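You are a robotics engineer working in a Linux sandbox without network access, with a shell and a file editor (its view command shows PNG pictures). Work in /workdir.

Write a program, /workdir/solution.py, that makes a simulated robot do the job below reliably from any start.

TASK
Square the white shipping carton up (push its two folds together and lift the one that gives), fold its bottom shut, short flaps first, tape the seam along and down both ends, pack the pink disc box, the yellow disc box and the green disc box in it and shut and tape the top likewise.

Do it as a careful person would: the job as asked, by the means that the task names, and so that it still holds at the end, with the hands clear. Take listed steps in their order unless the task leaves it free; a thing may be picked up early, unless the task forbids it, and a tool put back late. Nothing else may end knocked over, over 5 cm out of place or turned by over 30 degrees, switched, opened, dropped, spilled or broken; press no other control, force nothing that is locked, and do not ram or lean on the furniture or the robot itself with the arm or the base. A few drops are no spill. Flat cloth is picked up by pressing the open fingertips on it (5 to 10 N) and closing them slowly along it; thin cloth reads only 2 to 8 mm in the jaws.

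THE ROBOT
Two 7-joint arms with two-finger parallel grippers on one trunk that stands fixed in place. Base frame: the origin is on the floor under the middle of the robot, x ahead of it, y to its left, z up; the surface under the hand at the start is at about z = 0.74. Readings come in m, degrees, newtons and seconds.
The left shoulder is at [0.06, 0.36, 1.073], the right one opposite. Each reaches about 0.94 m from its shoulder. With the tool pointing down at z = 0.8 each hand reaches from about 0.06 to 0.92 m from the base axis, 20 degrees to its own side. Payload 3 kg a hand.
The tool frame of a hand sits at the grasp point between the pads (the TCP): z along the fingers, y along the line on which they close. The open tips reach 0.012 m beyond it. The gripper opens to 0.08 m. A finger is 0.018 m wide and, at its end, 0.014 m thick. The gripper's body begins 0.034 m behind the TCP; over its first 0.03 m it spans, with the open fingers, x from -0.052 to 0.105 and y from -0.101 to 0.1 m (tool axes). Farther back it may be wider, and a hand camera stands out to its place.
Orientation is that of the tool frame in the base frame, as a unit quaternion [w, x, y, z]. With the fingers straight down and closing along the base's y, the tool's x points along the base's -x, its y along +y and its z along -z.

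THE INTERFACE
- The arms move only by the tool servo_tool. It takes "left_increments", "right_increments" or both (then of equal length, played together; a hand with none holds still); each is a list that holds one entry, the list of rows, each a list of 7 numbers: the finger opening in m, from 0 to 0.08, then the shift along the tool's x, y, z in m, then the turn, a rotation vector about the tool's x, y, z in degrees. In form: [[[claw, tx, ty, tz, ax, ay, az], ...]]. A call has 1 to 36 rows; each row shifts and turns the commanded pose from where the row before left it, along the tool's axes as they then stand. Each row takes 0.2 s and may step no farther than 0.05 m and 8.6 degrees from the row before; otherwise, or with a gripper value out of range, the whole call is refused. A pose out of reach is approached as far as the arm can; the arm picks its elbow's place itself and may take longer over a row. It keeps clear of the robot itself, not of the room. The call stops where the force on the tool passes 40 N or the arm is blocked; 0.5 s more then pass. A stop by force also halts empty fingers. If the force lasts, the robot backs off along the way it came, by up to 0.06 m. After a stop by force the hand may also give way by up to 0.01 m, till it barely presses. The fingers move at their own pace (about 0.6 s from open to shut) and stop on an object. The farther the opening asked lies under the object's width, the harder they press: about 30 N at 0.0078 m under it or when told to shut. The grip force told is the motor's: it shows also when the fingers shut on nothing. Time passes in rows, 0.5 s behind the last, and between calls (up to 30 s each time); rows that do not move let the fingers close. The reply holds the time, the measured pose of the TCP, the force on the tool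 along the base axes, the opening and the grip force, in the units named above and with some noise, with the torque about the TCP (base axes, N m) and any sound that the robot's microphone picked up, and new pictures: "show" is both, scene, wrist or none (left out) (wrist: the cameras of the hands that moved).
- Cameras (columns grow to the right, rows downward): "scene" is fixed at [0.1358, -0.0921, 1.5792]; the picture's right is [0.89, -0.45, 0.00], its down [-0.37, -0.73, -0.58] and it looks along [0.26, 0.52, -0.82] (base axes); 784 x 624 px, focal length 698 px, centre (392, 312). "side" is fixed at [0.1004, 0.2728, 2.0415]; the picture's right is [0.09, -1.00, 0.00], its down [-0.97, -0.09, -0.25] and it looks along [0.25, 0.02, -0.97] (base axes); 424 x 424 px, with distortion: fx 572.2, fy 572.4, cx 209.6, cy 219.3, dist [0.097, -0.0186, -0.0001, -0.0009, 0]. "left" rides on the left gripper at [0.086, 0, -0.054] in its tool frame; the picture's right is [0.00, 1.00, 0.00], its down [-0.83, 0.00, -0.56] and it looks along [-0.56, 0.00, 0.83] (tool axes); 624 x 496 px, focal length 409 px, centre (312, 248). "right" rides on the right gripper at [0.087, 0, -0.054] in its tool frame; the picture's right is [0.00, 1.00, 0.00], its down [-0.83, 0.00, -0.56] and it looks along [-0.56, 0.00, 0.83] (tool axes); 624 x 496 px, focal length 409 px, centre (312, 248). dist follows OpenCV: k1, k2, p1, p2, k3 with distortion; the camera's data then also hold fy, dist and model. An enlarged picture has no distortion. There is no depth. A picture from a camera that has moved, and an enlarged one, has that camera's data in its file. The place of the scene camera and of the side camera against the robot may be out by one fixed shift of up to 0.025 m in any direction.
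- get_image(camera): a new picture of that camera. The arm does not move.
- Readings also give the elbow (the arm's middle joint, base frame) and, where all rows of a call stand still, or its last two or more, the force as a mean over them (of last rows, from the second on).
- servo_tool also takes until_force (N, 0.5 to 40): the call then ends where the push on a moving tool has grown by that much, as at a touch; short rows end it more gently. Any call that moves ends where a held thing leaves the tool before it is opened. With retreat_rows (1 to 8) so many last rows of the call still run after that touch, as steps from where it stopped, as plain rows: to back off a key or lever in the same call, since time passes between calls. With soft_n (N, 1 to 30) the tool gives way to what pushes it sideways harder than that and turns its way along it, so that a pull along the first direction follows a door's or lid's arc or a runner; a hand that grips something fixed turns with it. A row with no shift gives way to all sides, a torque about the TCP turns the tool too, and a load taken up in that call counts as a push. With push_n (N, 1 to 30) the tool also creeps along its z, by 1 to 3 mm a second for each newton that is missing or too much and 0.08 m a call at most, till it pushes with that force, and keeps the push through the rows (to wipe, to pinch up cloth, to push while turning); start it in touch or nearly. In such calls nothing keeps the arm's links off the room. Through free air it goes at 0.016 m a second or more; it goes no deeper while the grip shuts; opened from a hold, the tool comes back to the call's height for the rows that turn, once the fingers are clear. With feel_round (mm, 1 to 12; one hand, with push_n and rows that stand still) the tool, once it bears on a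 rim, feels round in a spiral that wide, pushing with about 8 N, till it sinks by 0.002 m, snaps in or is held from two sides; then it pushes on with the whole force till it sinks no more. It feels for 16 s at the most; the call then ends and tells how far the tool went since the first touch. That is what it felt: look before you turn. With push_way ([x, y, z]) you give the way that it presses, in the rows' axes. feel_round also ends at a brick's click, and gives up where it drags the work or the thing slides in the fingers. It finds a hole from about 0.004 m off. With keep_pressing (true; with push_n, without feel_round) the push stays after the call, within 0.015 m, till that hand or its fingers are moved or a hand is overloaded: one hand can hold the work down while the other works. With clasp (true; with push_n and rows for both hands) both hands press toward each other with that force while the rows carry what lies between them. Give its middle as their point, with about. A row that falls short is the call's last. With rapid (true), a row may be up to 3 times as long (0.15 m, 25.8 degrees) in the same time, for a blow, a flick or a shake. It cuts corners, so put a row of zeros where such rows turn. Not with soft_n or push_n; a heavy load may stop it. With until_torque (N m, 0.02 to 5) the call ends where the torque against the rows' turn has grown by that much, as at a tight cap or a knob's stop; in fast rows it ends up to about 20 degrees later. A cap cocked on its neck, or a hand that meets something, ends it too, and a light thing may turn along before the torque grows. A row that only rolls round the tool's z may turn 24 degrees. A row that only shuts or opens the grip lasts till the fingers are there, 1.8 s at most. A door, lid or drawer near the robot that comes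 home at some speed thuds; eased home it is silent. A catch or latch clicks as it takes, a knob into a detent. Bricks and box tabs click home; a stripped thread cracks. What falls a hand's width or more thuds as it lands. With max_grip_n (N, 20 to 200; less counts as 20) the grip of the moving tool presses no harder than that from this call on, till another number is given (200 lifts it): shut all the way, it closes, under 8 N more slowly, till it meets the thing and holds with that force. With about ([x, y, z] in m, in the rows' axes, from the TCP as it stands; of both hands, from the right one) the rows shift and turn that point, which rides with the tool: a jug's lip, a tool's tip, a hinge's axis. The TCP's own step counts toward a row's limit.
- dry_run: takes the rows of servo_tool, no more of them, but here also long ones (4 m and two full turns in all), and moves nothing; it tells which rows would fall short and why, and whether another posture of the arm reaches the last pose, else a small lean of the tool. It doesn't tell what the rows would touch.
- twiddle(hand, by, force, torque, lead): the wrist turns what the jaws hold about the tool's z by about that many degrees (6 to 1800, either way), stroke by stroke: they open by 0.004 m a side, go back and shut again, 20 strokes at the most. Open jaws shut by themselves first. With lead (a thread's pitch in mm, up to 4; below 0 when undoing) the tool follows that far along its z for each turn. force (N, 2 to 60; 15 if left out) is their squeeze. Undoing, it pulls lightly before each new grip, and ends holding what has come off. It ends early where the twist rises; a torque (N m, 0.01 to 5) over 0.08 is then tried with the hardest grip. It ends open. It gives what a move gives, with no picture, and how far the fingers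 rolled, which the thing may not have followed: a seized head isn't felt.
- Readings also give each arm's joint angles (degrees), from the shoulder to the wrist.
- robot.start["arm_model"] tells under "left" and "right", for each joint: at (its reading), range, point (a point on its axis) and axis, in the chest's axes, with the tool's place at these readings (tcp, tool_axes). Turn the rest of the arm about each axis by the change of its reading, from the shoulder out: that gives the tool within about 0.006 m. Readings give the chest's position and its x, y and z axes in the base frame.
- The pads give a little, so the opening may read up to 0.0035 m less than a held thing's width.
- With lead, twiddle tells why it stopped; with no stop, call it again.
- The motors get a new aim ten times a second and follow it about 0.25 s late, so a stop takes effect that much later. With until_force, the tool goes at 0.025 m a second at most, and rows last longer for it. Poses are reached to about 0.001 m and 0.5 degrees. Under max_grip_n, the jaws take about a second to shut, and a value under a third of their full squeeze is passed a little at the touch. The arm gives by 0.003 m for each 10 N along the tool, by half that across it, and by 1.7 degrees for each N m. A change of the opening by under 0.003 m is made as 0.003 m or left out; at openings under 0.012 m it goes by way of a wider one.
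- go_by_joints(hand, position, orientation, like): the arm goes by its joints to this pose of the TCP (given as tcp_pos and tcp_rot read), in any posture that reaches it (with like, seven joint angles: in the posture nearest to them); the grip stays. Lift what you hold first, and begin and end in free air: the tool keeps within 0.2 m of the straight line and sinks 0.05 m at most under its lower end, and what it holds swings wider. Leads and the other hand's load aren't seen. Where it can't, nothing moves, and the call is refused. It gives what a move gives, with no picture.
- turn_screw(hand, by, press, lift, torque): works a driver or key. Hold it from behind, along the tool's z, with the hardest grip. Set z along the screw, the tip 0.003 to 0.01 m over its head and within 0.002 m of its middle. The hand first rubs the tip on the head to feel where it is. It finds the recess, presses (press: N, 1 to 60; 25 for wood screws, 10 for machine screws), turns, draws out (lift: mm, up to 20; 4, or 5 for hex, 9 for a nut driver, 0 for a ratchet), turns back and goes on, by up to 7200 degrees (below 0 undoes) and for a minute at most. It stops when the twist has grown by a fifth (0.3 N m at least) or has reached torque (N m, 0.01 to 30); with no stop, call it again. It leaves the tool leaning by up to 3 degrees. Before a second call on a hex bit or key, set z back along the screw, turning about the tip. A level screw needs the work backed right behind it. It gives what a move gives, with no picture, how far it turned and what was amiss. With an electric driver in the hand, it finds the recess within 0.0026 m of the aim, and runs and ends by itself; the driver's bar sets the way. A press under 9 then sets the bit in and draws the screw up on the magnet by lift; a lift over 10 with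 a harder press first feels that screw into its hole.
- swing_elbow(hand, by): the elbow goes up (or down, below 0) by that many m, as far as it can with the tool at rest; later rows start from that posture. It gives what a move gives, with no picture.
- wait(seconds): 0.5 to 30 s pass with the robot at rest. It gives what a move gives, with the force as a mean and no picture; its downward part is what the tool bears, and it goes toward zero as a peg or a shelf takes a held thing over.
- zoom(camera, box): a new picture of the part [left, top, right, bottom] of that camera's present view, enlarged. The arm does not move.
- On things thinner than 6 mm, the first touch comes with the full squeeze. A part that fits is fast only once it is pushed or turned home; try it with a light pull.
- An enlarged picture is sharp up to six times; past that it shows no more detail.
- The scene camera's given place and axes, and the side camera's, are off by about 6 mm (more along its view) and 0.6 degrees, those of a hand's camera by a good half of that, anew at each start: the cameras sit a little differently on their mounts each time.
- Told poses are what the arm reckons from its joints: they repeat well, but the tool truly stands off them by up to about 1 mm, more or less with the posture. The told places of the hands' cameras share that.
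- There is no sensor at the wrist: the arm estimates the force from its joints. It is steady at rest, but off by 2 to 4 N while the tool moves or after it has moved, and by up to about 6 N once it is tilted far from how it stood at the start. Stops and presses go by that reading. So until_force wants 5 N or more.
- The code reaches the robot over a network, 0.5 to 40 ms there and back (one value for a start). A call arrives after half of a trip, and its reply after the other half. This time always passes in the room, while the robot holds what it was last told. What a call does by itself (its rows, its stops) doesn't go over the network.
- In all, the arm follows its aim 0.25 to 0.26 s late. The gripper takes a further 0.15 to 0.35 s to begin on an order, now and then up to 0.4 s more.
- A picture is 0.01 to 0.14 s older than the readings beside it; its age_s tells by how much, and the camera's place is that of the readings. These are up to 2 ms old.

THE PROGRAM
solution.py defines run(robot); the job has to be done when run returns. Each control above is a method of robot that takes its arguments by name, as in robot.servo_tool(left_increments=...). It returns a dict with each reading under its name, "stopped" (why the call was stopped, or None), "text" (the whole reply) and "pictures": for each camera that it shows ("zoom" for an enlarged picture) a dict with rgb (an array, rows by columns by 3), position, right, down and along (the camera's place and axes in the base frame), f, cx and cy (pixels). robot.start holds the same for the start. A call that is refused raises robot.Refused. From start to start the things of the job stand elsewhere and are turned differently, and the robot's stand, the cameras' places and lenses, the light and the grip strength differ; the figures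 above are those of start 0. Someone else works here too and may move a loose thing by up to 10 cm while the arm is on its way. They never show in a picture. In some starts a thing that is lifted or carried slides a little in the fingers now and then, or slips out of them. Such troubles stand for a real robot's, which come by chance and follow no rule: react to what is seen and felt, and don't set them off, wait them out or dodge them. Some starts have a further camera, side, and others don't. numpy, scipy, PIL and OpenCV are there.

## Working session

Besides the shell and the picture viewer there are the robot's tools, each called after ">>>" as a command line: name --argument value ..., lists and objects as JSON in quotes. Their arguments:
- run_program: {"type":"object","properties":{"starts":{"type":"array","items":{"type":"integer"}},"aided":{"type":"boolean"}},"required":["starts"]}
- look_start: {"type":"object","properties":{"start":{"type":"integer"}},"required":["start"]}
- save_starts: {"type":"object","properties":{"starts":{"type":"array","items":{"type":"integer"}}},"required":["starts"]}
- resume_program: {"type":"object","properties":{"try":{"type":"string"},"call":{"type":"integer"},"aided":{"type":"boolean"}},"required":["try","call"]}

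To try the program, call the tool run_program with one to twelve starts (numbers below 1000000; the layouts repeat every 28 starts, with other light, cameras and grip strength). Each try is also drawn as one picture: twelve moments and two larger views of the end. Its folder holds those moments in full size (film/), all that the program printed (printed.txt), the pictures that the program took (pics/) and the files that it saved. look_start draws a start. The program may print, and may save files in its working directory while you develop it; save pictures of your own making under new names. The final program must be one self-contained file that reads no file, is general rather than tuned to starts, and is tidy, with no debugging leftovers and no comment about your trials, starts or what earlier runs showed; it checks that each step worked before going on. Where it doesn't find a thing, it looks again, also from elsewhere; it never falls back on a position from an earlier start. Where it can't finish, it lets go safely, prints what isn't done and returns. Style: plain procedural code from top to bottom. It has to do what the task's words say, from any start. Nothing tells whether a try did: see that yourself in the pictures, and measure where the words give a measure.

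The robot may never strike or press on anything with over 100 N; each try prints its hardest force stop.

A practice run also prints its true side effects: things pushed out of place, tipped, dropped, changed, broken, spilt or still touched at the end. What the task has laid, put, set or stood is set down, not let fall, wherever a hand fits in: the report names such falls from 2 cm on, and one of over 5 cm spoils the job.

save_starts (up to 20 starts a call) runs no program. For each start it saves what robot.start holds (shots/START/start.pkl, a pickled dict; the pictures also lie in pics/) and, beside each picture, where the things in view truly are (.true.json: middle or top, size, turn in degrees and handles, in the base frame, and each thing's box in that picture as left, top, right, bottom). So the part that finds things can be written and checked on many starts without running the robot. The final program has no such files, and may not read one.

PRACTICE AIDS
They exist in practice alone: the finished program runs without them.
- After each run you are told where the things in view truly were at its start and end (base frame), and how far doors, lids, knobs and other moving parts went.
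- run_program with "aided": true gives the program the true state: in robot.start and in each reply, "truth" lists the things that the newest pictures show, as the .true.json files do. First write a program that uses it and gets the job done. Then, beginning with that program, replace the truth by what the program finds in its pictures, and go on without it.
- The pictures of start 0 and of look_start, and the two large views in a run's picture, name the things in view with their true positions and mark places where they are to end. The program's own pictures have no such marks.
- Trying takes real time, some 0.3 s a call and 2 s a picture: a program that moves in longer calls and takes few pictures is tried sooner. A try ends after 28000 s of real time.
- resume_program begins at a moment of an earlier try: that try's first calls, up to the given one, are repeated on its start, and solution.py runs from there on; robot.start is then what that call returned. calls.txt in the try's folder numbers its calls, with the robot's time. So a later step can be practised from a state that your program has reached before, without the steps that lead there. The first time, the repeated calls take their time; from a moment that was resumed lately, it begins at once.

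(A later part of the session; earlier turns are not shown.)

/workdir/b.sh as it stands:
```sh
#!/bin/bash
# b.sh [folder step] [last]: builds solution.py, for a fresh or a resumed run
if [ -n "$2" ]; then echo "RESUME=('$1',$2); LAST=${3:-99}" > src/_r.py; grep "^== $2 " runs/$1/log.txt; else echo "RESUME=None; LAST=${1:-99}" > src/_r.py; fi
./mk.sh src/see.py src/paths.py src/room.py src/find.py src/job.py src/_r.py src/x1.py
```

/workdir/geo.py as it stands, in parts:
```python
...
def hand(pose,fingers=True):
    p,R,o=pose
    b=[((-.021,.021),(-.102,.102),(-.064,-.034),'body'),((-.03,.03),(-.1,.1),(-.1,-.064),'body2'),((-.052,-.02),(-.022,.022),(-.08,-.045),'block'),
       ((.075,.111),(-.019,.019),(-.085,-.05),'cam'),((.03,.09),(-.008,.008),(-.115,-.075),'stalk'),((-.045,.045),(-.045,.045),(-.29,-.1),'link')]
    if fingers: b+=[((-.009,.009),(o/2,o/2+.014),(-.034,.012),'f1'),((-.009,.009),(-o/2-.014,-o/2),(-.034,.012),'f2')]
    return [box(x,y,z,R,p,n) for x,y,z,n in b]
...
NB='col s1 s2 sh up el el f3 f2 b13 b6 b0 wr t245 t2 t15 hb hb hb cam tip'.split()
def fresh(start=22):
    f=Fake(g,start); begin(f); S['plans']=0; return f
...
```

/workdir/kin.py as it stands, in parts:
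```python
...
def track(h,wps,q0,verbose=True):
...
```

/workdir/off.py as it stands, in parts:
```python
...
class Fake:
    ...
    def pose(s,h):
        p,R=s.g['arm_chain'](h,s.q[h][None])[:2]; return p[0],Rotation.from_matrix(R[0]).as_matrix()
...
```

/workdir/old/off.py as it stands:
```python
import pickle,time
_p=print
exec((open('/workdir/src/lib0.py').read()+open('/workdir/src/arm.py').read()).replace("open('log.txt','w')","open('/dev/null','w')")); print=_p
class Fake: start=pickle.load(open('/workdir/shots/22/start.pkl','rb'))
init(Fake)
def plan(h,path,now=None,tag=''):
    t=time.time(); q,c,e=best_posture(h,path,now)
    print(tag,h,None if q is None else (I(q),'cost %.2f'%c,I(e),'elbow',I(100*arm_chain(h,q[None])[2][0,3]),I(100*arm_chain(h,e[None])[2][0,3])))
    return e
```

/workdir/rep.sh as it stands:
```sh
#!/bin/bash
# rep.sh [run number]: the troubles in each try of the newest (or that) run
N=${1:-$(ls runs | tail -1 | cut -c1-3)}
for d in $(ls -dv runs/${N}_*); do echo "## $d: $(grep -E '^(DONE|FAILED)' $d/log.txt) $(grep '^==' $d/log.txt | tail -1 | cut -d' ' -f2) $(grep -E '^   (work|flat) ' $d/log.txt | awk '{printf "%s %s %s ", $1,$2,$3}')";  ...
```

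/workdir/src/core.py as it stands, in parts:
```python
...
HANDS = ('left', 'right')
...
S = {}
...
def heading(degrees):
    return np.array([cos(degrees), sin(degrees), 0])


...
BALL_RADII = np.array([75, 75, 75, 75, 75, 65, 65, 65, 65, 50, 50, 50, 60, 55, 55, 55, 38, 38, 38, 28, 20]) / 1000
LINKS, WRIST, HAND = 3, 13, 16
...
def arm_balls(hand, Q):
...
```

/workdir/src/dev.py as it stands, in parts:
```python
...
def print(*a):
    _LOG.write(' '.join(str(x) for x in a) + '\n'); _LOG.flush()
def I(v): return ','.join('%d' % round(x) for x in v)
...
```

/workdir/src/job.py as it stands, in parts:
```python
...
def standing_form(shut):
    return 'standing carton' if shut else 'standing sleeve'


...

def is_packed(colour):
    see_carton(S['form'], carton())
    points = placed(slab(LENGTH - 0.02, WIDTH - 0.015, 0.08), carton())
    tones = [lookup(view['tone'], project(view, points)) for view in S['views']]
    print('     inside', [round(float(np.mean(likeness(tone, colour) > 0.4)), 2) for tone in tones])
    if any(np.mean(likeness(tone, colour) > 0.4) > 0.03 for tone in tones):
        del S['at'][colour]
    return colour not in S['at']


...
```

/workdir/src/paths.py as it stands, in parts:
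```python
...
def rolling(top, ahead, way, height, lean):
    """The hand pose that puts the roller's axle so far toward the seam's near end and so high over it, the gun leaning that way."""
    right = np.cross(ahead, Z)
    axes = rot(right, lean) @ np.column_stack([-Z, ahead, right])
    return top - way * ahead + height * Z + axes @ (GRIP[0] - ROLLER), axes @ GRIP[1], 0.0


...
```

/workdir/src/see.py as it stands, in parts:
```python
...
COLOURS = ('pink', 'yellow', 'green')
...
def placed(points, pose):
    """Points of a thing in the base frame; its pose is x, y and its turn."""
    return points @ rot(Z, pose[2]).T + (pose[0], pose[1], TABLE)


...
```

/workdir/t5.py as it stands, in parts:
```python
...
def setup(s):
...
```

```bash
cd /workdir; ./rep.sh 077 190 9; tail -22 runs/077_start3/log.txt | cut -c1-200; tail -12 runs/077_start0/log.txt | cut -c1-200
```

```text
## runs/077_start0: FAILED lay the carton down 7 work 440,128,-6 0.6+2.1 flat 428,278,25 4.3+1.8 
   shift pink 412,494,203 392,554,233 askew 0
SNAG lay the carton down: the arms have no postures for the next move.
[snag] t=514.6 | L p=617,127,1150 e=-1,1,1 F=-1,0,1 q=32,4,-9,103,-2,67,-157 | R p=298,-161,1300 e=0,0,0 F=1,1,-1 q=-82,59,152,125,-27,101,9
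SNAG not done lay the carton down
[snag] t=526.0 | L p=341,308,1211 e=0,1,0 F=0,0,-2 q=10,-52,-1,142,2,87,-52 | R p=306,-28,1210 e=0,-1,0 F=0,2,-1 q=-77,38,144,127,-24,83,26
[snag] t=534.3 | L p=340,307,1211 e=-1,-1,0 F=0,1,0 q=11,-52,-2,142,2,87,-52 | R p=305,-27,1211 e=0,1,0 F=-1,3,0 q=-77,38,144,127,-24,82,26
## runs/077_start2: DONE t=1061 15 work 551,117,-6 0.4+0.2 flat 569,132,-25 2.5+0.9 
   shift pink 603,332,118 623,432,133 askew 0
## runs/077_start3: FAILED stand it bottom up 3 work 504,103,12 0.4+1.0 flat 438,121,0 0.6+1.0 
     !! t=161.6 right hand : row 3 (row 3: the arm would meet the other arm; short by 0.006 m and 0.
     !! t=162.4 right hand : row 1 (row 1: the arm would meet the other arm; short by 0.019 m and 0.
     !! t=163.1 right hand : row 1 (row 1: the arm would meet the other arm; short by 0.019 m and 0.
SNAG stand it bottom up: the right hand does not reach its place.
[snag] t=163.1 | L p=253,337,1282 e=1,0,0 F=-2,2,-2 q=2,-67,-2,138,6,101,-40 | R p=286,127,1009 e=0,0,0 F=-2,-2,2 q=44,14,42,126,-75,84,-62
SNAG not done stand it bottom up
     !! t=185.4 right hand : row 4 (row 4: the arm would meet the other arm; short by 0.036 m and 0.
     !! t=186.9 right hand : row 1 (row 1: the arm would meet the other arm; short by 0.018 m and 0.
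     !! t=187.6 right hand : row 1 (row 1: the arm would meet the other arm; short by 0.016 m and 0.
## runs/077_start5: DONE t=1043 15 work 505,183,6 0.4+0.6 flat 469,189,15 0.4+1.0 
     !! t=559.7 right hand : row 4 (row 4: the arm is stretched; short by 0.039 m and 0.0 degrees)
   shift green 531,584,238 531,564,238 askew 15
## runs/077_start7: DONE t=1024 15 work 511,96,0 0.2+0.3 flat 421,79,-5 0.7+1.0 
   shift green 449,505,194 449,465,194 askew 30
## runs/077_start9: DONE t=1126 15 work 573,96,-6 0.4+0.3 flat 549,154,-35 3.2+1.0 
   shift pink 485,357,166 465,377,166 askew 0
     !! t=102.7 stopped in row 16 (right hand):  40 N 
SNAG square the carton up: a move was stopped: stopped in row 16 (right hand):  40 N 
[snag] t=102.7 | L p=651,305,755 e=0,0,0 F=1,0,-1 q=3,38,2,115,-6,26,66 | R p=452,9,753 e=0,0,0 F=-2,-1,0 q=46,33,-2,126,3,22,-15
SNAG not done square the carton up
   shift yellow 608,516,206 588,476,206 askew 30
## runs/077_start11: FAILED stand it bottom up 3 work 561,102,-6 0.3+0.1 flat 575,180,-35 3.3+1.0 
   shift green 678,366,43 678,446,43 askew 0
SNAG stand it bottom up: the right arm has no posture for the next move.
[snag] t=182.3 | L p=394,403,1282 e=0,1,0 F=2,0,1 q=-4,-41,-7,126,6,90,-69 | R p=426,-54,1210 e=0,-1,0 F=1,1,-1 q=30,-18,8,118,4,76,-12
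SNAG not done stand it bottom up
[snag] t=193.1 | L p=393,402,1282 e=0,1,0 F=2,1,1 q=-4,-40,-6,126,6,91,-70 | R p=426,-53,1212 e=0,0,1 F=0,1,-1 q=30,-18,9,118,3,76,-12
[snag] t=203.9 | L p=393,400,1282 e=0,-1,0 F=2,0,2 q=-4,-41,-6,126,7,91,-70 | R p=426,-54,1209 e=0,0,-1 F=0,1,-1 q=29,-18,9,118,4,75,-12
## runs/077_start19: FAILED stand it bottom up 3 work 519,131,0 0.0+0.2 flat 534,152,-35 1.1+1.1 
     !! t=169.5 right hand : row 12 (row 12: the arm would meet the other arm; short by 0.018 m and 
     !! t=170.2 right hand : row 1 (row 1: the arm would meet the other arm; short by 0.01 m and 4.0
     !! t=170.9 right hand : row 1 (row 1: the arm would meet the other arm; short by 0.01 m and 4.0
SNAG stand it bottom up: the right hand does not reach its place.
[snag] t=170.9 | L p=323,413,1282 e=0,0,0 F=-1,1,0 q=-16,-52,-2,132,9,97,-71 | R p=406,169,1138 e=0,0,0 F=1,1,-1 q=60,36,17,62,-48,117,-56
     !! t=172.1 left hand : row 3 (row 3: the arm would meet the other arm; short by 0.005 m and 0.0
     !! t=172.8 right hand : row 1 (row 1: the arm would meet the other arm; short by 0.005 m and 0.
SNAG not done stand it bottom up
     !! t=188.0 right hand : row 12 (row 12: the arm would meet the other arm; short by 0.017 m and 
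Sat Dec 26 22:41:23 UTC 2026
  again lyinslee 448,165,-4,17,-2,0,0,-2 q0.57 err 3,-4,0
     !! t=185.4 right hand out of reach, approached as far as the arm can: row 4 (row 4: the arm would meet the other arm; short by 0.036 m and 0.
     !! t=186.9 right hand out of reach, approached as far as the arm can: row 1 (row 1: the arm would meet the other arm; short by 0.018 m and 0.
     !! t=187.6 right hand out of reach, approached as far as the arm can: row 1 (row 1: the arm would meet the other arm; short by 0.016 m and 0.
SNAG Trouble while trying to stand it bottom up: the right hand does not reach its place.
   <snag> rw=73 | C 450,240,838 yaw -94 tilt 73
[snag] t=187.6 | L p=252,337,1282 e=0,0,1 F=-2,0,-1 q=4,-68,-2,139,5,100,-38 | R p=286,127,1004 e=0,0,0 F=-3,-3,2 q=45,14,40,125,-75,84,-61
  see lyinslee 441,169,-4,17,-2,0,0,-1 q0.57 err -4,1,0
     truth  lw=73 | C 450,240,838 yaw -94 tilt 73
SNAG not done stand it bottom up
   reach right rank 4.5 s 44,2,40,123,-68,83,-74 -> 15,41,29,78,-7,88,-149 
  again lyinslee 447,165,-4,17,-1,-1,1,-2 q0.58 err 2,-3,0
     !! t=211.1 right hand out of reach, approached as far as the arm can: row 4 (row 4: the arm would meet the other arm; short by 0.036 m and 0.
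     !! t=211.9 right hand out of reach, approached as far as the arm can: row 1 (row 1: the arm would meet the other arm; short by 0.017 m and 0.
     !! t=212.6 right hand out of reach, approached as far as the arm can: row 1 (row 1: the arm would meet the other arm; short by 0.018 m and 0.
SNAG Trouble while trying to stand it bottom up: the right hand does not reach its place.
   <snag> rw=73 | C 450,240,838 yaw -94 tilt 73
[snag] t=212.6 | L p=254,336,1282 e=1,0,0 F=-4,2,0 q=4,-67,-2,139,5,100,-38 | R p=286,127,1005 e=0,0,0 F=-2,-2,2 q=46,14,39,126,-75,83,-61
  see lyinslee 441,169,-4,17,-2,-1,1,-1 q0.57 err -4,1,0
     truth  lw=73 | C 450,240,838 yaw -94 tilt 73
SNAG not done stand it bottom up
FAILED stand it bottom up
   <snag> fbf=90 bbf=90 rbf=90 rw=90 lbf=90 | C 430,201,860 yaw 179 tilt 90
[snag] t=526.0 | L p=341,308,1211 e=0,1,0 F=0,0,-2 q=10,-52,-1,142,2,87,-52 | R p=306,-28,1210 e=0,-1,0 F=0,2,-1 q=-77,38,144,127,-24,83,26
  see stanslee 427,128,-1,0,90,90,70,71 q0.50 err -2,-2,0
     truth  fbf=90 bbf=90 rbf=90 rw=90 lbf=90 | C 430,201,860 yaw 179 tilt 90
SNAG not done lay the carton down
SNAG Trouble while trying to lay the carton down: the arms have no postures for the next move.
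   <snag> fbf=90 bbf=90 rbf=90 rw=90 lbf=90 | C 430,201,860 yaw 179 tilt 90
[snag] t=534.3 | L p=340,307,1211 e=-1,-1,0 F=0,1,0 q=11,-52,-2,142,2,87,-52 | R p=305,-27,1211 e=0,1,0 F=-1,3,0 q=-77,38,144,127,-24,82,26
  see stanslee 426,128,-1,0,90,90,70,70 q0.49 err -3,-2,0
     truth  fbf=90 bbf=90 rbf=90 rw=90 lbf=90 | C 430,201,860 yaw 179 tilt 90
SNAG not done lay the carton down
FAILED lay the carton down
```

```bash
cd /workdir; cat geo.py; cat lay.py | head -30; cat t10.py | head -60; grep -h "reach " runs/077_start{2,5,7,9}/log.txt | awk '{print $2,$4}' | sort -k2 -n -r | head -20 | tr '\n' ';'
```

```text
import numpy as np, itertools
from off import load
g,_=load(quiet=True); globals().update({k:v for k,v in g.items() if k not in ('print',)})
def box(x,y,z,R=np.eye(3),t=np.zeros(3),name=''):
    lo,hi=np.array([x,y,z]).T; return (t+R@((lo+hi)/2),R,(hi-lo)/2,name)
def hand(pose,fingers=True):
    p,R,o=pose
    b=[((-.021,.021),(-.102,.102),(-.064,-.034),'body'),((-.03,.03),(-.1,.1),(-.1,-.064),'body2'),((-.052,-.02),(-.022,.022),(-.08,-.045),'block'),
       ((.075,.111),(-.019,.019),(-.085,-.05),'cam'),((.03,.09),(-.008,.008),(-.115,-.075),'stalk'),((-.045,.045),(-.045,.045),(-.29,-.1),'link')]
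    if fingers: b+=[((-.009,.009),(o/2,o/2+.014),(-.034,.012),'f1'),((-.009,.009),(-o/2-.014,-o/2),(-.034,.012),'f2')]
    return [box(x,y,z,R,p,n) for x,y,z,n in b]
U=np.array([v for v in itertools.product(np.linspace(-1,1,11),repeat=3) if sum(abs(np.array(v))==1)>=2])
def pts(b): return b[0]+(U*b[2])@b[1].T
def sd(P,b):
    q=np.abs((P-b[0])@b[1])-b[2]; return np.linalg.norm(np.maximum(q,0),axis=1)+np.minimum(q.max(1),0)
def sat(a,b):
    ax=np.vstack([a[1].T,b[1].T,np.cross(a[1].T[:,None],b[1].T[None]).reshape(-1,3)]); n=np.linalg.norm(ax,axis=1); ax=ax[n>1e-6]/n[n>1e-6,None]
    return (np.abs(ax@(a[0]-b[0]))-np.abs(ax@a[1])@a[2]-np.abs(ax@b[1])@b[2]).max()
def gap(A,B): return min((round(sat(a,b)*1000,1),a[3],b[3]) for a in A for b in B)
def flap(rim,inward,half,width,angle,drop=0,name='flap'):
    d=sin(angle)*inward+cos(angle)*Z; side=np.cross(Z,inward); R=np.column_stack([d,side,np.cross(d,side)])
    return box((0,.07),(-width,width),(-.0015,.0015),R,rim-half*inward-drop*Z,name)
def walls(rim,ahead,h=0.1):
    R=np.column_stack([ahead,np.cross(Z,ahead),Z])
    return [box((-.103,.103),(s*.0715-.0015,s*.0715+.0015),(-h,0),R,rim,'long') for s in (1,-1)]+[box((s*.1015-.0015,s*.1015+.0015),(-.073,.073),(-h,-.0035),R,rim,'short') for s in (1,-1)]
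from off import Fake
NB='col s1 s2 sh up el el f3 f2 b13 b6 b0 wr t245 t2 t15 hb hb hb cam tip'.split()
def fresh(start=22):
    f=Fake(g,start); begin(f); S['plans']=0; return f
def why(hand,track,other=None):
    low,high=np.array(S['arms'][hand]['range']).T; low[3]=25
    for k,q in enumerate(track):
        a=arm_balls(hand,q[None])[0]; m=np.minimum(q-low,high-q); w=S['wall'][1]-a@S['wall'][0]-BALL_RADII
        s='  %s %-30s lim q%d %2d wall %s %d low %d'%(hand[0],I(q),m.argmin()+1,m.min(),NB[w.argmin()],w.min()*1000,((a[:,2]-BALL_RADII)[:13].min()-TABLE)*1000)
        if other is not None:
            b=other[min(k,len(other)-1)]; G=np.linalg.norm(a[:,None]-b[None],axis=2)-BALL_RADII[:,None]-BALL_RADII; G[13:,13:]=1
            i,j=np.unravel_index(G.argmin(),G.shape); s+=' gap %s-%s %d'%(NB[i],NB[j],G.min()*1000)
        print(s)
def best_pair(left,right,show=True):
    found=[]
    for way in plan('left',left,other_arm('left')+[0,-5,0])[:5]:
        found+=[(way[0]+s[0],way,s) for s in plan('right',right,arm_balls('left',way[1]))[:1]]
    if not found: return 99
    c,l,r=min(found,key=lambda e:e[0])
    if show: print('ranks %.1f %.1f'%(l[0],r[0])); why('left',l[1]); why('right',r[1],arm_balls('left',l[1]))
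    return c
import json,glob,pickle,numpy as np,cv2
from ortho import ortho
def things(s):
    T={}; boxes=[]
    for f in glob.glob('shots/%d/pics/*.true.json'%s):
        for t in json.load(open(f))['things']:
            if t['name']=='disc box':
                if not any(np.allclose(t['centre'],b['centre']) for b in boxes): boxes.append(t)
            else: T[t['name']]=t
    if 'white shipping carton' not in T:
        for n,off in (('back wall',0.14),('left wall',-0.03),('right wall',0.17)):
            t=T.get('white shipping carton '+n)
            if t:
                w=-np.array(t['axis']); u=np.array([w[1],-w[0],0]); T['white shipping carton']=dict(centre=list(np.array(t['centre'])-off*u),yaw=float(np.degrees(np.arctan2(u[1],u[0])))); break
    return T,boxes
if __name__=='__main__':
  ims=[]
  for s in range(28):
    st=pickle.load(open('shots/%d/start.pkl'%s,'rb')); res=0.004
    a=ortho(st['pictures']['scene'],[0,0,0.74],[0,-1,0],[1,0,0],(-0.7,0.75),(0.15,1.1),res,0)
    b=ortho(st['pictures']['side'],[0,0,0.74],[0,-1,0],[1,0,0],(-0.7,0.75),(0.15,1.1),res,0)
    im=np.where(a.sum(2,keepdims=True)>0,a,b).copy()
    P=lambda p:(int((0.7-p[1])/res),int((1.1-p[0])/res))
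    T,boxes=things(s)
    def rect(c,yaw,x0,x1,y0,y1,col):
        u=np.array([np.cos(np.radians(yaw)),np.sin(np.radians(yaw))]); w=np.array([-u[1],u[0]])
        cv2.polylines(im,[np.array([P(np.array(c[:2])+u*x+w*y) for x,y in((x0,y0),(x1,y0),(x1,y1),(x0,y1))])],True,col,1)
    c=T['white shipping carton']; rect(c['centre'],c['yaw'],-.1,.24,-.12,.12,(255,0,0))
    for b in boxes: rect(b['centre'],b['yaw'],-.038,.038,-.016,.016,(255,0,255))
    if 'red tape gun' in T: g=T['red tape gun']; rect(g['centre'],g['yaw'],-.153,.153,-.063,.063,(0,0,255))
from t5 import *
def top(s,work=None,flat=None):
    A=S['at']; im=np.full((620,560,3),255,np.uint8); px=lambda p:np.int32(np.c_[280-p[:,1]*450+20,560-p[:,0]*500*0.9])
    def poly(P,c,t=1): cv2.polylines(im,[px(np.array(P))],True,c,t)
    poly(placed(np.array([[0,0,0],[.8,0,0],[.8,-1.3,0],[0,-1.3,0]]),A['wall']),(0,80,160),2)
    for n,c in (('pink',(180,120,255)),('yellow',(0,200,220)),('green',(0,160,0)),('tape gun',(0,0,255)),('leaflet',(0,0,0)),('flat carton',(150,150,150))):
        for _,f in faces_at(SHAPES[n],A[n]): poly(f,c)
    for y in (.36,-.36): cv2.circle(im,tuple(int(v) for v in px(np.array([[.06,y,0]]))[0]),20,(0,0,0))
    for p,c in ((work,(255,0,0)),):
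        if p is not None: poly(placed(np.array([[.1,.07,0],[-.1,.07,0],[-.1,-.07,0],[.1,-.07,0]]),p),c,2)
    cv2.putText(im,str(s),(10,30),0,1,(0,0,0),2); return im
if __name__=='__main__':
    out=[]
    for s in [int(a) for a in sys.argv[1:]]:
        setup(s); out.append(top(s)); print(s,{k:I(v*(1e3,1e3,1)) for k,v in S['at'].items()})
    cv2.imwrite('v/a.png',np.hstack(out))
right 3.1;right 2.9;right 2.3;right 2.2;left 2.1;left 2.0;left 2.0;left 2.0;left 2.0;left 1.9;left 1.9;left 1.8;left 1.7;right 1.6;right 1.6;right 1.6;right 1.6;right 1.6;right 1.6;right 1.6;
```

```bash
cd /workdir; for s in 2 5 7 9; do echo "# $s"; grep -E "^==|reach |!!" runs/077_start$s/log.txt | grep -v snap | awk '/^==/{h=$2; next} {print "["h"]", $0}' | cut -c1-150; done; grep -h "S$" runs/077*/log.txt | awk '{s=""; for(i=NF-5;i<=NF;i++) s=s" "$i; print s}'
```

```text
# 2
[4]    reach right rank 2.9 J 50,-19,-1,138,-16,53,-2 -> 57,23,-6,116,-46,32,29 
[6]    reach right rank 1.6 s 38,16,-24,93,3,83,-17 -> 42,18,-28,99,5,76,-18 
[6]    reach left rank 2.1 J -7,-19,35,131,12,65,20 -> 2,12,10,131,57,46,-124 
[10]    reach left rank 1.9 J -111,-18,97,110,20,69,112 -> -114,-38,137,120,41,39,-11 
[13]    reach right rank 3.1 J 49,-19,-2,138,-16,53,-3 -> 59,29,-10,116,-45,27,30 
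[15]    reach right rank 1.6 s 40,17,-27,93,4,84,-16 -> 42,19,-29,98,6,77,-17 
[15]    reach left rank 1.9 J 6,-14,24,130,6,64,21 -> -4,24,18,126,56,40,-129 
# 5
[6]    reach right rank 1.6 s 48,10,-27,102,8,81,15 -> 52,12,-31,107,10,74,13 
[6]    reach left rank 1.8 s -12,-37,36,143,22,69,19 -> 19,-2,-12,148,66,42,-128 
[8]      !! t=559.7 right hand out of reach, approached as far as the arm can: row 4 (row 4: the arm is stretched; short by 0.039 m and 0.0 degrees)
[15]    reach right rank 1.6 s 49,10,-28,101,8,81,15 -> 51,13,-31,106,10,74,13 
[15]    reach left rank 2.0 J 10,-26,18,140,9,65,30 -> 36,14,-26,141,79,45,-140 
# 7
[3]    reach right rank 1.6 J 43,-6,41,130,-63,80,-73 -> 14,35,26,87,1,81,-142 
[6]    reach right rank 1.6 s 18,3,-1,109,5,79,20 -> 19,6,-1,114,5,72,21 
[6]    reach left rank 1.7 s -5,-23,38,134,15,65,30 -> 21,5,-4,140,69,40,-124 
[15]    reach right rank 1.6 s 10,3,5,109,4,79,20 -> 10,7,8,113,4,72,22 
[15]    reach left rank 2.0 J 6,-17,29,132,9,64,30 -> 10,18,8,133,71,37,-133 
# 9
[2]      !! t=102.7 stopped in row 16 (right hand): the force on the tool passed its limit at 40 N (the readings are from after the stop); the command
[3]    reach right rank 2.2 J 99,54,-47,59,-27,97,-94 -> 48,44,-25,72,30,91,-154 
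[4]    reach right rank 2.3 s 61,-21,-15,139,-21,54,-1 -> 68,24,-21,118,-38,27,22 
[6]    reach right rank 1.6 s 15,2,1,111,3,79,14 -> 19,11,6,107,4,73,22 
[6]    reach left rank 2.0 J 3,-12,27,127,6,64,25 -> 7,15,7,126,57,46,-122 
[15]    reach right rank 1.6 s 51,2,-37,111,4,79,12 -> 57,14,-36,106,13,75,16 
[15]    reach left rank 2.0 J -5,-11,36,125,7,64,23 -> -19,30,36,124,45,33,-120 
 111,8:-11R 111,25:-7R 111,40:-7R 112,40:-7 112,40:-6 112,40:-6S
 111,25:-6R 111,40:-7R 112,40:-3g21 112,40:-3g21 112,40:-4g21 112,40:-4g21S
 114,25:-2R 114,40:-2R 115,40:1 115,40:0 115,40:0 115,40:-1S
 114,8:-5R 114,25:-9R 114,40:-7R 115,40:-3 115,40:-2 115,40:-6S
 111,40:-5R 112,40:-1g25 112,40:-2g25 112,40:-2g25 112,40:-1g25 112,40:-2g25S
```

```bash
cd /workdir; cat off.py; grep -E "^==|^  see |route|work|flat " runs/077_start9/log.txt | cut -c1-140
```

```text
"""Kinematic stand-in: python3 off.py [start] runs solution.py without physics."""
import pickle,time,sys,numpy as np
from scipy.spatial.transform import Rotation
_p=print
class Refused(Exception): pass
class Fake:
    Refused=Refused
    def __init__(s,g,start):
        s.g=g; s.start=pickle.load(open('/workdir/shots/%d/start.pkl'%start,'rb')); s.t=0; s.n=0; s.offline=True
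        s.q={h:np.array(s.start[h+'_joint angles'],float) for h in g['HANDS']}; s.w={h:0.08 for h in s.q}; s.cmd={}; s.watch=None
    def pose(s,h):
        p,R=s.g['arm_chain'](h,s.q[h][None])[:2]; return p[0],Rotation.from_matrix(R[0]).as_matrix()
    def reply(s,text=''):
        s.n+=1; r=dict(stopped=None,text=text,time_s=s.t,pictures={})
        for h in s.q:
            p,R=s.pose(h); x,y,z,w=Rotation.from_matrix(R).as_quat()
            r.update({h+'_tcp_pos':p.tolist(),h+'_tcp_rot':[w,x,y,z],h+'_ft_force':[0,0,0],h+'_torque':[0,0,0],h+'_gripper_width':s.w[h],h+'_joint angles':s.q[h].tolist(),h+'_finger_force':0})
        return r
    def servo_tool(s,left_increments=None,right_increments=None,**k):
        inc={h:v[0] for h,v in (('left',left_increments),('right',right_increments)) if v}
        for i in range(len(next(iter(inc.values())))):
            for h in inc:
                r=inc[h][i]; assert np.linalg.norm(r[1:4])<=0.05 and np.linalg.norm(r[4:])<=8.6 and 0<=r[0]<=0.08,r
                p,R=s.cmd.get(h) or s.g['S'].get('cmd0',{}).get(h) or (np.array(s.start[h+'_tcp_pos']),Rotation.from_quat(np.roll(s.start[h+'_tcp_rot'],-1)).as_matrix())
                p=p+R@r[1:4]; R=R@Rotation.from_rotvec(r[4:],degrees=True).as_matrix(); s.cmd[h]=(p,R); s.w[h]=r[0]
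                s.q[h]=s.g['arm_solve'](h,s.q[h][None],p,R,4)[0][0]
            s.t+=0.2
            if s.watch: s.watch(s)
        s.t+=0.5
        return s.reply()
    def go_by_joints(s,hand,position,orientation,like):
        s.q[hand]=np.array(like); s.cmd[hand]=s.pose(hand); s.t+=4; return s.reply()
    def wait(s,seconds): s.t+=seconds; return s.reply()
    def get_image(s,camera):
        r=s.reply(); r['pictures']={camera:s.start['pictures'][camera]}; return r
    def zoom(s,camera,box):
        r=s.reply(); r['pictures']={'zoom':s.start['pictures'][camera]}; return r
def load(start=22,file='/workdir/solution.py',quiet=False):
    g={}; exec(compile(open(file).read().replace("open('log.txt', 'w')","open('/dev/null','w')"),file,'exec'),g)
    g['print']=(lambda *a:None) if quiet else _p; g['save']=lambda *a:None; g['snap']=lambda *a,**k:{}; g['note']=lambda *a,**k:None; g['zoomP']=lambda *a:None
    g['S']['offline']=1
    return g,Fake(g,start)
if __name__=='__main__':
    g,f=load(int(sys.argv[1]) if len(sys.argv)>1 else 22); t=time.time(); g['run'](f); print('ok: %d calls, %.0f s, cpu %.1f'%(f.n,f.t,time.time()-t))
== 0 look the table over t=0 call=0 g=0 cpu=0
  see pink 486,357,165 q0.85 err 0,0,-1
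  see yell 607,516,25 q0.70 err -1,0,-1
  see gree 690,418,119 q0.71 err -2,-1,0
  see tapegun 608,-91,1 q0.88 
  see leaf 840,276,-5 q0.92 
  see flatcart 607,153,301 q0.65 
== 1 bring the flat carton within reach t=5 call=5 g=1 cpu=8
   work 573,96,-6 0.4+0.3 n=7 gaps 61,107,68,24,78 0.0,0.0,0.0,0.0,0.0,0.0,0.0,0.2
   flat 549,154,-35 3.2+1.0 n=7 gaps 9,101,29,22,85 0.0,0.9,0.0
  see pink 485,357,166 q0.67 err -1,0,0
  see pink 463,377,166 q0.70 err -1,-1,0
   route right 607,153,301 553,153,301 553,153,313 549,154,325
  see flatcart 551,156,326 q0.64 
== 2 square the carton up t=83 call=40 g=7 cpu=29
  see flatcart 550,158,326 q0.65 
  see lyinslee 576,196,325,17,-3,2,1,1 q0.58 err -3,0,-1
== 3 stand it bottom up t=209 call=79 g=12 cpu=36
  see stanslee 556,101,-6,3,1,-1,0,0 q0.50 err -2,-1,0
== 4 fold the short bottom flaps t=244 call=96 g=14 cpu=38
  see stanslee 554,101,-2,-2,65,63,-1,-2 q0.56 err -2,0,0
== 5 fold the long bottom flaps t=294 call=112 g=16 cpu=42
  see stanslee 554,101,-1,0,84,81,53,52 q0.62 err -2,0,0
== 6 tape the bottom t=361 call=134 g=18 cpu=45
  see tapegun 608,-91,2 q0.72 
  see stanslee 555,102,-1,0,90,90,71,71 q0.49 err -2,0,0
== 7 lay the carton down t=543 call=214 g=23 cpu=50
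  see lyincart 571,96,-7,0,-2,3,4,0 q0.56 err -3,0,0
== 8 stand it upright t=593 call=232 g=24 cpu=53
  see stancart 574,95,-6,0,2,1,2,-1 q0.56 err -1,0,0
== 9 spread the long top flaps t=627 call=249 g=26 cpu=55
  see stancart 572,95,-6,0,2,0,-58,-59 q0.74 err -2,1,0
== 10 pack the pink box t=654 call=264 g=28 cpu=57
  see pink 464,377,166 q0.70 err 0,-1,0
  see stancart 573,95,-6,0,2,0,-58,-58 q0.71 err -1,0,0
== 11 pack the yellow box t=696 call=288 g=33 cpu=60
  see yell 608,516,26 q0.92 err 0,0,0
  see yell 582,479,54 q0.79 err -1,0,0
  see stancart 573,95,-6,0,2,0,-58,-58 q0.66 err -1,0,0
== 12 pack the green box t=769 call=328 g=41 cpu=70
  see gree 691,418,120 q0.71 err -1,-1,1
  see stancart 573,95,-6,0,3,0,-59,-58 q0.65 
== 13 fold the short top flaps t=815 call=352 g=46 cpu=72
  see stancart 557,95,-5,0,61,58,-58,-57 q0.74 err -1,-1,-1
== 14 fold the long top flaps t=867 call=368 g=48 cpu=75
  see stancart 556,83,-4,0,86,80,45,46 q0.67 err -2,0,0
== 15 tape the top t=944 call=392 g=50 cpu=78
  see tapegun 612,-92,1 q0.85 
  see stancart 557,85,-5,0,90,90,88,70 q0.53 err -1,0,1
```

```bash
cd /workdir; cat > t17.py <<'E'
from geo import *
fresh(3); S['wall']=(Y,3.0)
for L,R in (((2,-67,-2,138,6,101,-40),(44,14,42,126,-75,84,-62)),((-16,-52,-2,132,9,97,-71),(60,36,17,62,-48,117,-56))):
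    a,b=arm_balls('left',np.array([L],float))[0],arm_balls('right',np.array([R],float))[0]
    G=np.linalg.norm(a[:,None]-b[None],axis=2)-BALL_RADII[:,None]-BALL_RADII
    for k in np.argsort(G,axis=None)[:4]:
        i,j=np.unravel_index(k,G.shape); print(NB[i],NB[j],int(G[i,j]*1e3),I(a[i]*1e3),I(b[j]*1e3))
    print()
E
python3 t17.py; grep -hE "reach " runs/077_start{3,19}/log.txt | cut -c1-150
```

```text
s2 t245 2 58,300,1073 64,171,1102
s2 t2 15 58,300,1073 104,162,1084
s2 t15 43 58,300,1073 149,153,1063
s2 wr 84 58,300,1073 111,100,1146

hb t245 -7 257,384,1351 306,332,1302
tip t245 7 320,412,1287 306,332,1302
hb t245 9 313,423,1351 306,332,1302
tip t2 35 320,412,1287 324,303,1273

== 1 bring the flat carton within reach t=6 call=6 g=1 cpu=8
   reach right rank 5.1 J 48,2,37,123,-67,82,-74 -> 18,40,25,78,-4,87,-150 
   reach right rank 4.5 s 42,2,43,123,-68,82,-74 -> 13,42,32,78,-9,88,-148 
SNAG Trouble while trying to stand it bottom up: the right hand does not reach its place.
   reach right rank 4.4 s 43,2,41,123,-68,82,-74 -> 14,41,31,78,-7,88,-148 
SNAG Trouble while trying to stand it bottom up: the right hand does not reach its place.
   reach right rank 4.5 s 44,2,40,123,-68,83,-74 -> 15,41,29,78,-7,88,-149 
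SNAG Trouble while trying to stand it bottom up: the right hand does not reach its place.
== 1 bring the flat carton within reach t=5 call=5 g=1 cpu=8
SNAG Trouble while trying to stand it bottom up: the right hand does not reach its place.
SNAG Trouble while trying to stand it bottom up: the right hand does not reach its place.
SNAG Trouble while trying to stand it bottom up: the right hand does not reach its place.
```

```bash
cd /workdir; grep -n -B3 -A12 "t=102.7" runs/077_start9/log.txt | cut -c1-220 | head -30; sed -n 42,52p runs/077_start9/calls.txt | cut -c1-250; ls runs/077_start9/*.png
```

```text
21-     truth 
22-== 2 square the carton up t=83 call=40 g=7 cpu=29
23-  again flatcart 552,156,326 q0.62 
24:     !! t=102.7 stopped in row 16 (right hand): the force on the tool passed its limit at 40 N (the readings are from after the stop); the command
25-SNAG Trouble while trying to square the carton up: a move was stopped: stopped in row 16 (right hand): the force on the tool passed its limit at 40 N (the readings are from after the stop); the commanded pose is now t
26-   <snag> rw=2
27:[snag] t=102.7 | L p=651,305,755 e=0,0,0 F=1,0,-1 q=3,38,2,115,-6,26,66 | R p=452,9,753 e=0,0,0 F=-2,-1,0 q=46,33,-2,126,3,22,-15
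28-  see flatcart 550,158,326 q0.65 
29-     truth 
30-SNAG not done square the carton up
31-  again flatcart 551,157,326 q0.62 err -1,0,0
32-  see lyinslee 576,196,325,17,-3,2,1,1 q0.58 err -3,0,-1
33-     truth  lw=73 | C 619,256,838 yaw -124 tilt 73
34-== 3 stand it bottom up t=209 call=79 g=12 cpu=36
35-   reach right rank 2.2 J 99,54,-47,59,-27,97,-94 -> 48,44,-25,72,30,91,-154 
36-  again lyinslee 578,195,326,17,1,-2,0,7 q0.61 err -1,-2,0
37-  see stanslee 556,101,-6,3,1,-1,0,0 q0.50 err -2,-1,0
38-     truth  rw=87 | C 569,172,860 yaw 174 tilt 90
39-== 4 fold the short bottom flaps t=244 call=96 g=14 cpu=38
42 91.7 s servo_tool
43 92.4 s servo_tool
44 92.5 s get_image
45 92.5 s get_image
46 96.6 s servo_tool
47 97.7 s servo_tool
48 99.0 s servo_tool
49 102.7 s servo_tool
50 102.8 s get_image
51 104.5 s servo_tool
52 106.3 s servo_tool
runs/077_start9/film.png
runs/077_start9/s01_snag.png
```

```bash
cd /workdir; python3 t10.py 8 25 0
```

```text
8 {'pink': '757,-81,158', 'yellow': '874,-200,93', 'green': '912,-94,-53', 'wall': '816,100,-44', 'leaflet': '811,-481,-49', 'tape gun': '492,-641,-49', 'flat carton': '626,-347,-42'}
25 {'pink': '811,-24,73', 'yellow': '766,-110,147', 'green': '906,-153,-31', 'wall': '794,91,-44', 'leaflet': '882,-446,-30', 'tape gun': '435,-573,-38', 'flat carton': '720,-366,-30'}
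0 {'pink': '413,495,-157', 'yellow': '524,452,118', 'green': '592,554,82', 'wall': '225,630,0', 'leaflet': '624,246,3', 'tape gun': '470,-81,-4', 'flat carton': '454,189,10'}
```

View /workdir/v/a.png

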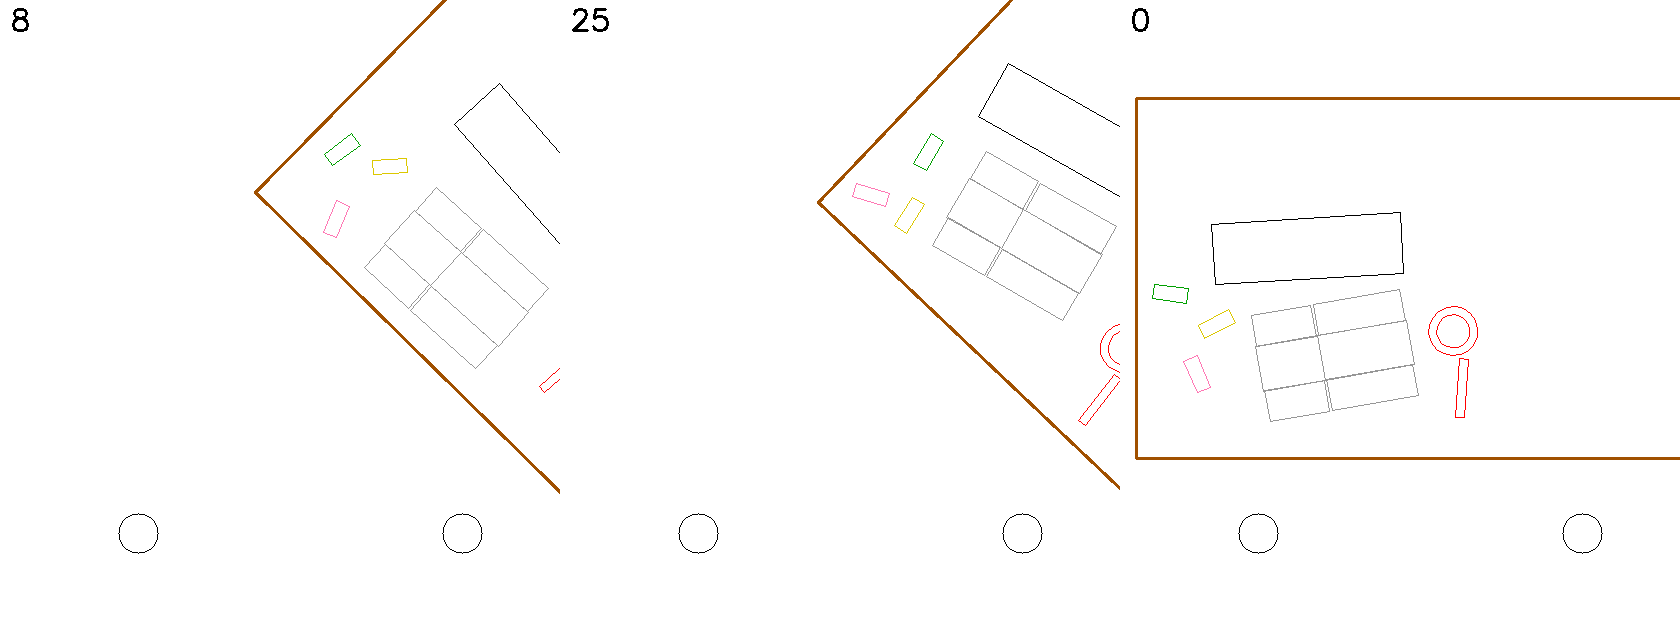

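```bash
cd /workdir; cat > sim.py <<'E'
"""Offline kinematic run of the whole job: python3 sim.py [-v] [-s seed] layouts"""
import sys,os,time,pickle,traceback
args=sys.argv[1:]; VERB='-v' in args; args=[a for a in args if a!='-v']; SEED=0; LASTK=99
if '-s' in args: i=args.index('-s'); SEED=int(args[i+1]); del args[i:i+2]
if '-l' in args: i=args.index('-l'); LASTK=int(args[i+1]); del args[i:i+2]
sys.argv=sys.argv[:1]
from t5 import *
import geo; G=geo.g
def sim(s):
    S.clear(); S['offline']=1; f=setup(s); S['plans']=0; out=[]; rng=np.random.default_rng(s+100*SEED); t0=time.time(); A=S['at']
    if SEED:
        for n in COLOURS+('tape gun','flat carton'): A[n]=A[n]+rng.normal(0,1,3)*(.006,.006,3)
    st=dict(k=0,bad={},n=0)
    def P(*a):
        t=' '.join(str(x) for x in a)
        if VERB or any(w in t for w in ('SNAG','work ','flat ','shift')) and 'not done' not in t: out.append('[%d]'%st['k']+t.replace('Trouble while trying to ','')[:170])
    def flag(kind,v,worse=min):
        k=(st['k'],kind); st['bad'][k]=worse(st['bad'].get(k,v),v)
    def watch(f):
        B={h:arm_balls(h,f.q[h][None])[0] for h in HANDS}
        g=np.linalg.norm(B['left'][:,None]-B['right'],axis=2)-BALL_RADII[:,None]-BALL_RADII; g[HAND:,HAND:]=1
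        if g.min()<.008: flag('arms',int(g.min()*1e3))
        for h in HANDS:
            w=(S['wall'][1]-B[h]@S['wall'][0]-BALL_RADII)[LINKS:].min()
            if w<.004: flag('wall',int(w*1e3))
            lo,hi=np.array(S['arms'][h]['range']).T; m=np.minimum(f.q[h]-lo,hi-f.q[h])
            if m.min()<1: flag(h[0]+'lim%d'%(m.argmin()+1),int(m.min()))
            if h in f.cmd:
                e=np.linalg.norm(f.pose(h)[0]-f.cmd[h][0])
                if e>.003: flag(h[0]+'miss',int(e*1e3),max)
    f.watch=watch
    def tp(hand,rank,byj,track):
        if rank>3: flag(hand[0]+'rank',round(float(rank),1),max)
        if VERB: P('   reach',hand,'%.1f'%rank,'J' if byj else 's',I(track[0]),'->',I(track[-1]))
    def find(*guesses,sights=None):
        next(iter(sights or [0]),None); name,pose=guesses[0]; pose=np.array(pose,float)
        if len(guesses)>1:
            pose[:3]+=rng.normal(0,1,3)*(.004,.004,1.5)
            if name=='standing sleeve' and S['form']!=name: pose[:2]-=.012*heading(pose[2])[:2]
            if name=='flat carton': pose[2]=guesses[0][1][2]+rng.normal(0,1.5)
        A[name]=pose; return name,[0]
    def force(h):
        st['n']+=h=='left'; return heading(S['work'][2]+90)*st['n']*6*(h=='left')
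    def roll(top,ahead,*keys):
        G['work'](right=[rolling(top,ahead,*k) for k in keys],step=0.01,turn=6); w,h,l=keys[-1]
        return ['rip']*int(abs(w)<.1115 and h<.0125)+['snap']*int(w>0 and h<-.03 and l<=28)
    def is_packed(c): G['park'](*HANDS); del A[c]; return True
    def fit_flaps(v,sh,pose,fl): return pose
    def set_jaws(h,o): G['work'](**{h:S[h][:2]+(o,)}); return o
    G.update(print=P,trace=lambda h:None,trace_plan=tp,find=find,look=lambda *h:[0],seen_again=lambda n,*h:A[n],grip=lambda h,*a:set_jaws(h,0.),
             force=force,roll=roll,fit_flaps=fit_flaps,refine=lambda v,s,p,r:p,shows_tape=lambda *a:True,brief=lambda T:'',trouble=lambda:None,gun_check=lambda:None)
    S.update(T={},form='flat carton',work=np.r_[placed(np.array([0.2,-0.43,0]),A['wall'])[:2],A['wall'][2]])
    res='ok'
    try:
        G['park'](*HANDS)
        for k,step in enumerate(G['STEPS']):
            if k==0 or k>LASTK: continue
            st['k']=k; step=list(step)
            if step[2] is G['is_packed']: step[2]=is_packed
            st['failed']=0
            try: step[1](*step[3:]); ok=step[2] is None or step[2](*step[3:])
            except Snag as e: P('SNAG',e); ok=False
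            if not ok: res='FAIL %d'%k; break
    except Exception: res='CRASH '+traceback.format_exc()
    bad=' '.join('%d:%s=%s'%(k,n,v) for (k,n),v in st['bad'].items())
    if VERB: return '\n'.join(['%2d %s'%(s,res)]+out+[bad])
    short=' '.join(' '.join(o.split()[1:4]) if 'SNAG' not in o else o for o in out).replace('work','W').replace('flat','F').replace('shift ','')
    return '%2d %s %.0fs | %s | %s'%(s,res,time.time()-t0,short,bad)
if __name__=='__main__':
    L=[int(a) for a in args] or [k for k in range(28) if k not in (8,25)]
    with Pool(2) as Pl:
        for r in Pl.imap(sim,L,1): print(r,flush=True)
E
time python3 sim.py 0 3 11 19
```

```text
 0 FAIL 7 29s | W 447,120,-6 1.0+1.8 F 435,195,15 4.5+1.3 [7]SNAG the arms have no postures for the next move | 6:rlim5=-2 6:rlim4=-6
 3 ok 45s | W 510,123,8 0.7+0.6 F 444,121,2 0.5+1.0 pink 402,461,330 | multiprocessing.pool.RemoteTraceback: 
"""
Traceback (most recent call last):
  File "/workdir/sim.py", line 10, in sim
    S.clear(); S['offline']=1; f=setup(s); S['plans']=0; out=[]; rng=np.random.default_rng(s+100*SEED); t0=time.time(); A=S['at']
                                 ~~~~~^^^
  File "/workdir/t5.py", line 12, in setup
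    sh,sp=SHAPES['leaflet'],SPOTS['leaflet']; A['leaflet']=best_fit(V[1:],sh,search(V,sp,table_places(.013,.3,.65),yaw+np.arange(-25,26,5)))
                                                           ~~~~~~~~^^^^^^^^^^^^^^^^^^^^^^^^^^^^^^^^^^^^^^^^^^^^^^^^^^^^^^^^^^^^^^^^^^^^^^^^^
  File "/workdir/solution.py", line 789, in best_fit
    pose = best(poses)
  File "/workdir/solution.py", line 787, in best
    return max((refine(views, shape, at) for at in tries), key=lambda at: agreement(views, shape, at))
  File "/workdir/solution.py", line 787, in <genexpr>
    return max((refine(views, shape, at) for at in tries), key=lambda at: agreement(views, shape, at))
                ~~~~~~^^^^^^^^^^^^^^^^^^
TypeError: sim.<locals>.<lambda>() missing 1 required positional argument: 'r'
"""

The above exception was the direct cause of the following exception:

Traceback (most recent call last):
  File "/workdir/sim.py", line 72, in <module>
    for r in Pl.imap(sim,L,1): print(r,flush=True)
             ~~~~~~~^^^^^^^^^
TypeError: sim.<locals>.<lambda>() missing 1 required positional argument: 'r'

real	0m46.427s
user	1m7.976s
sys	0m1.074s
```

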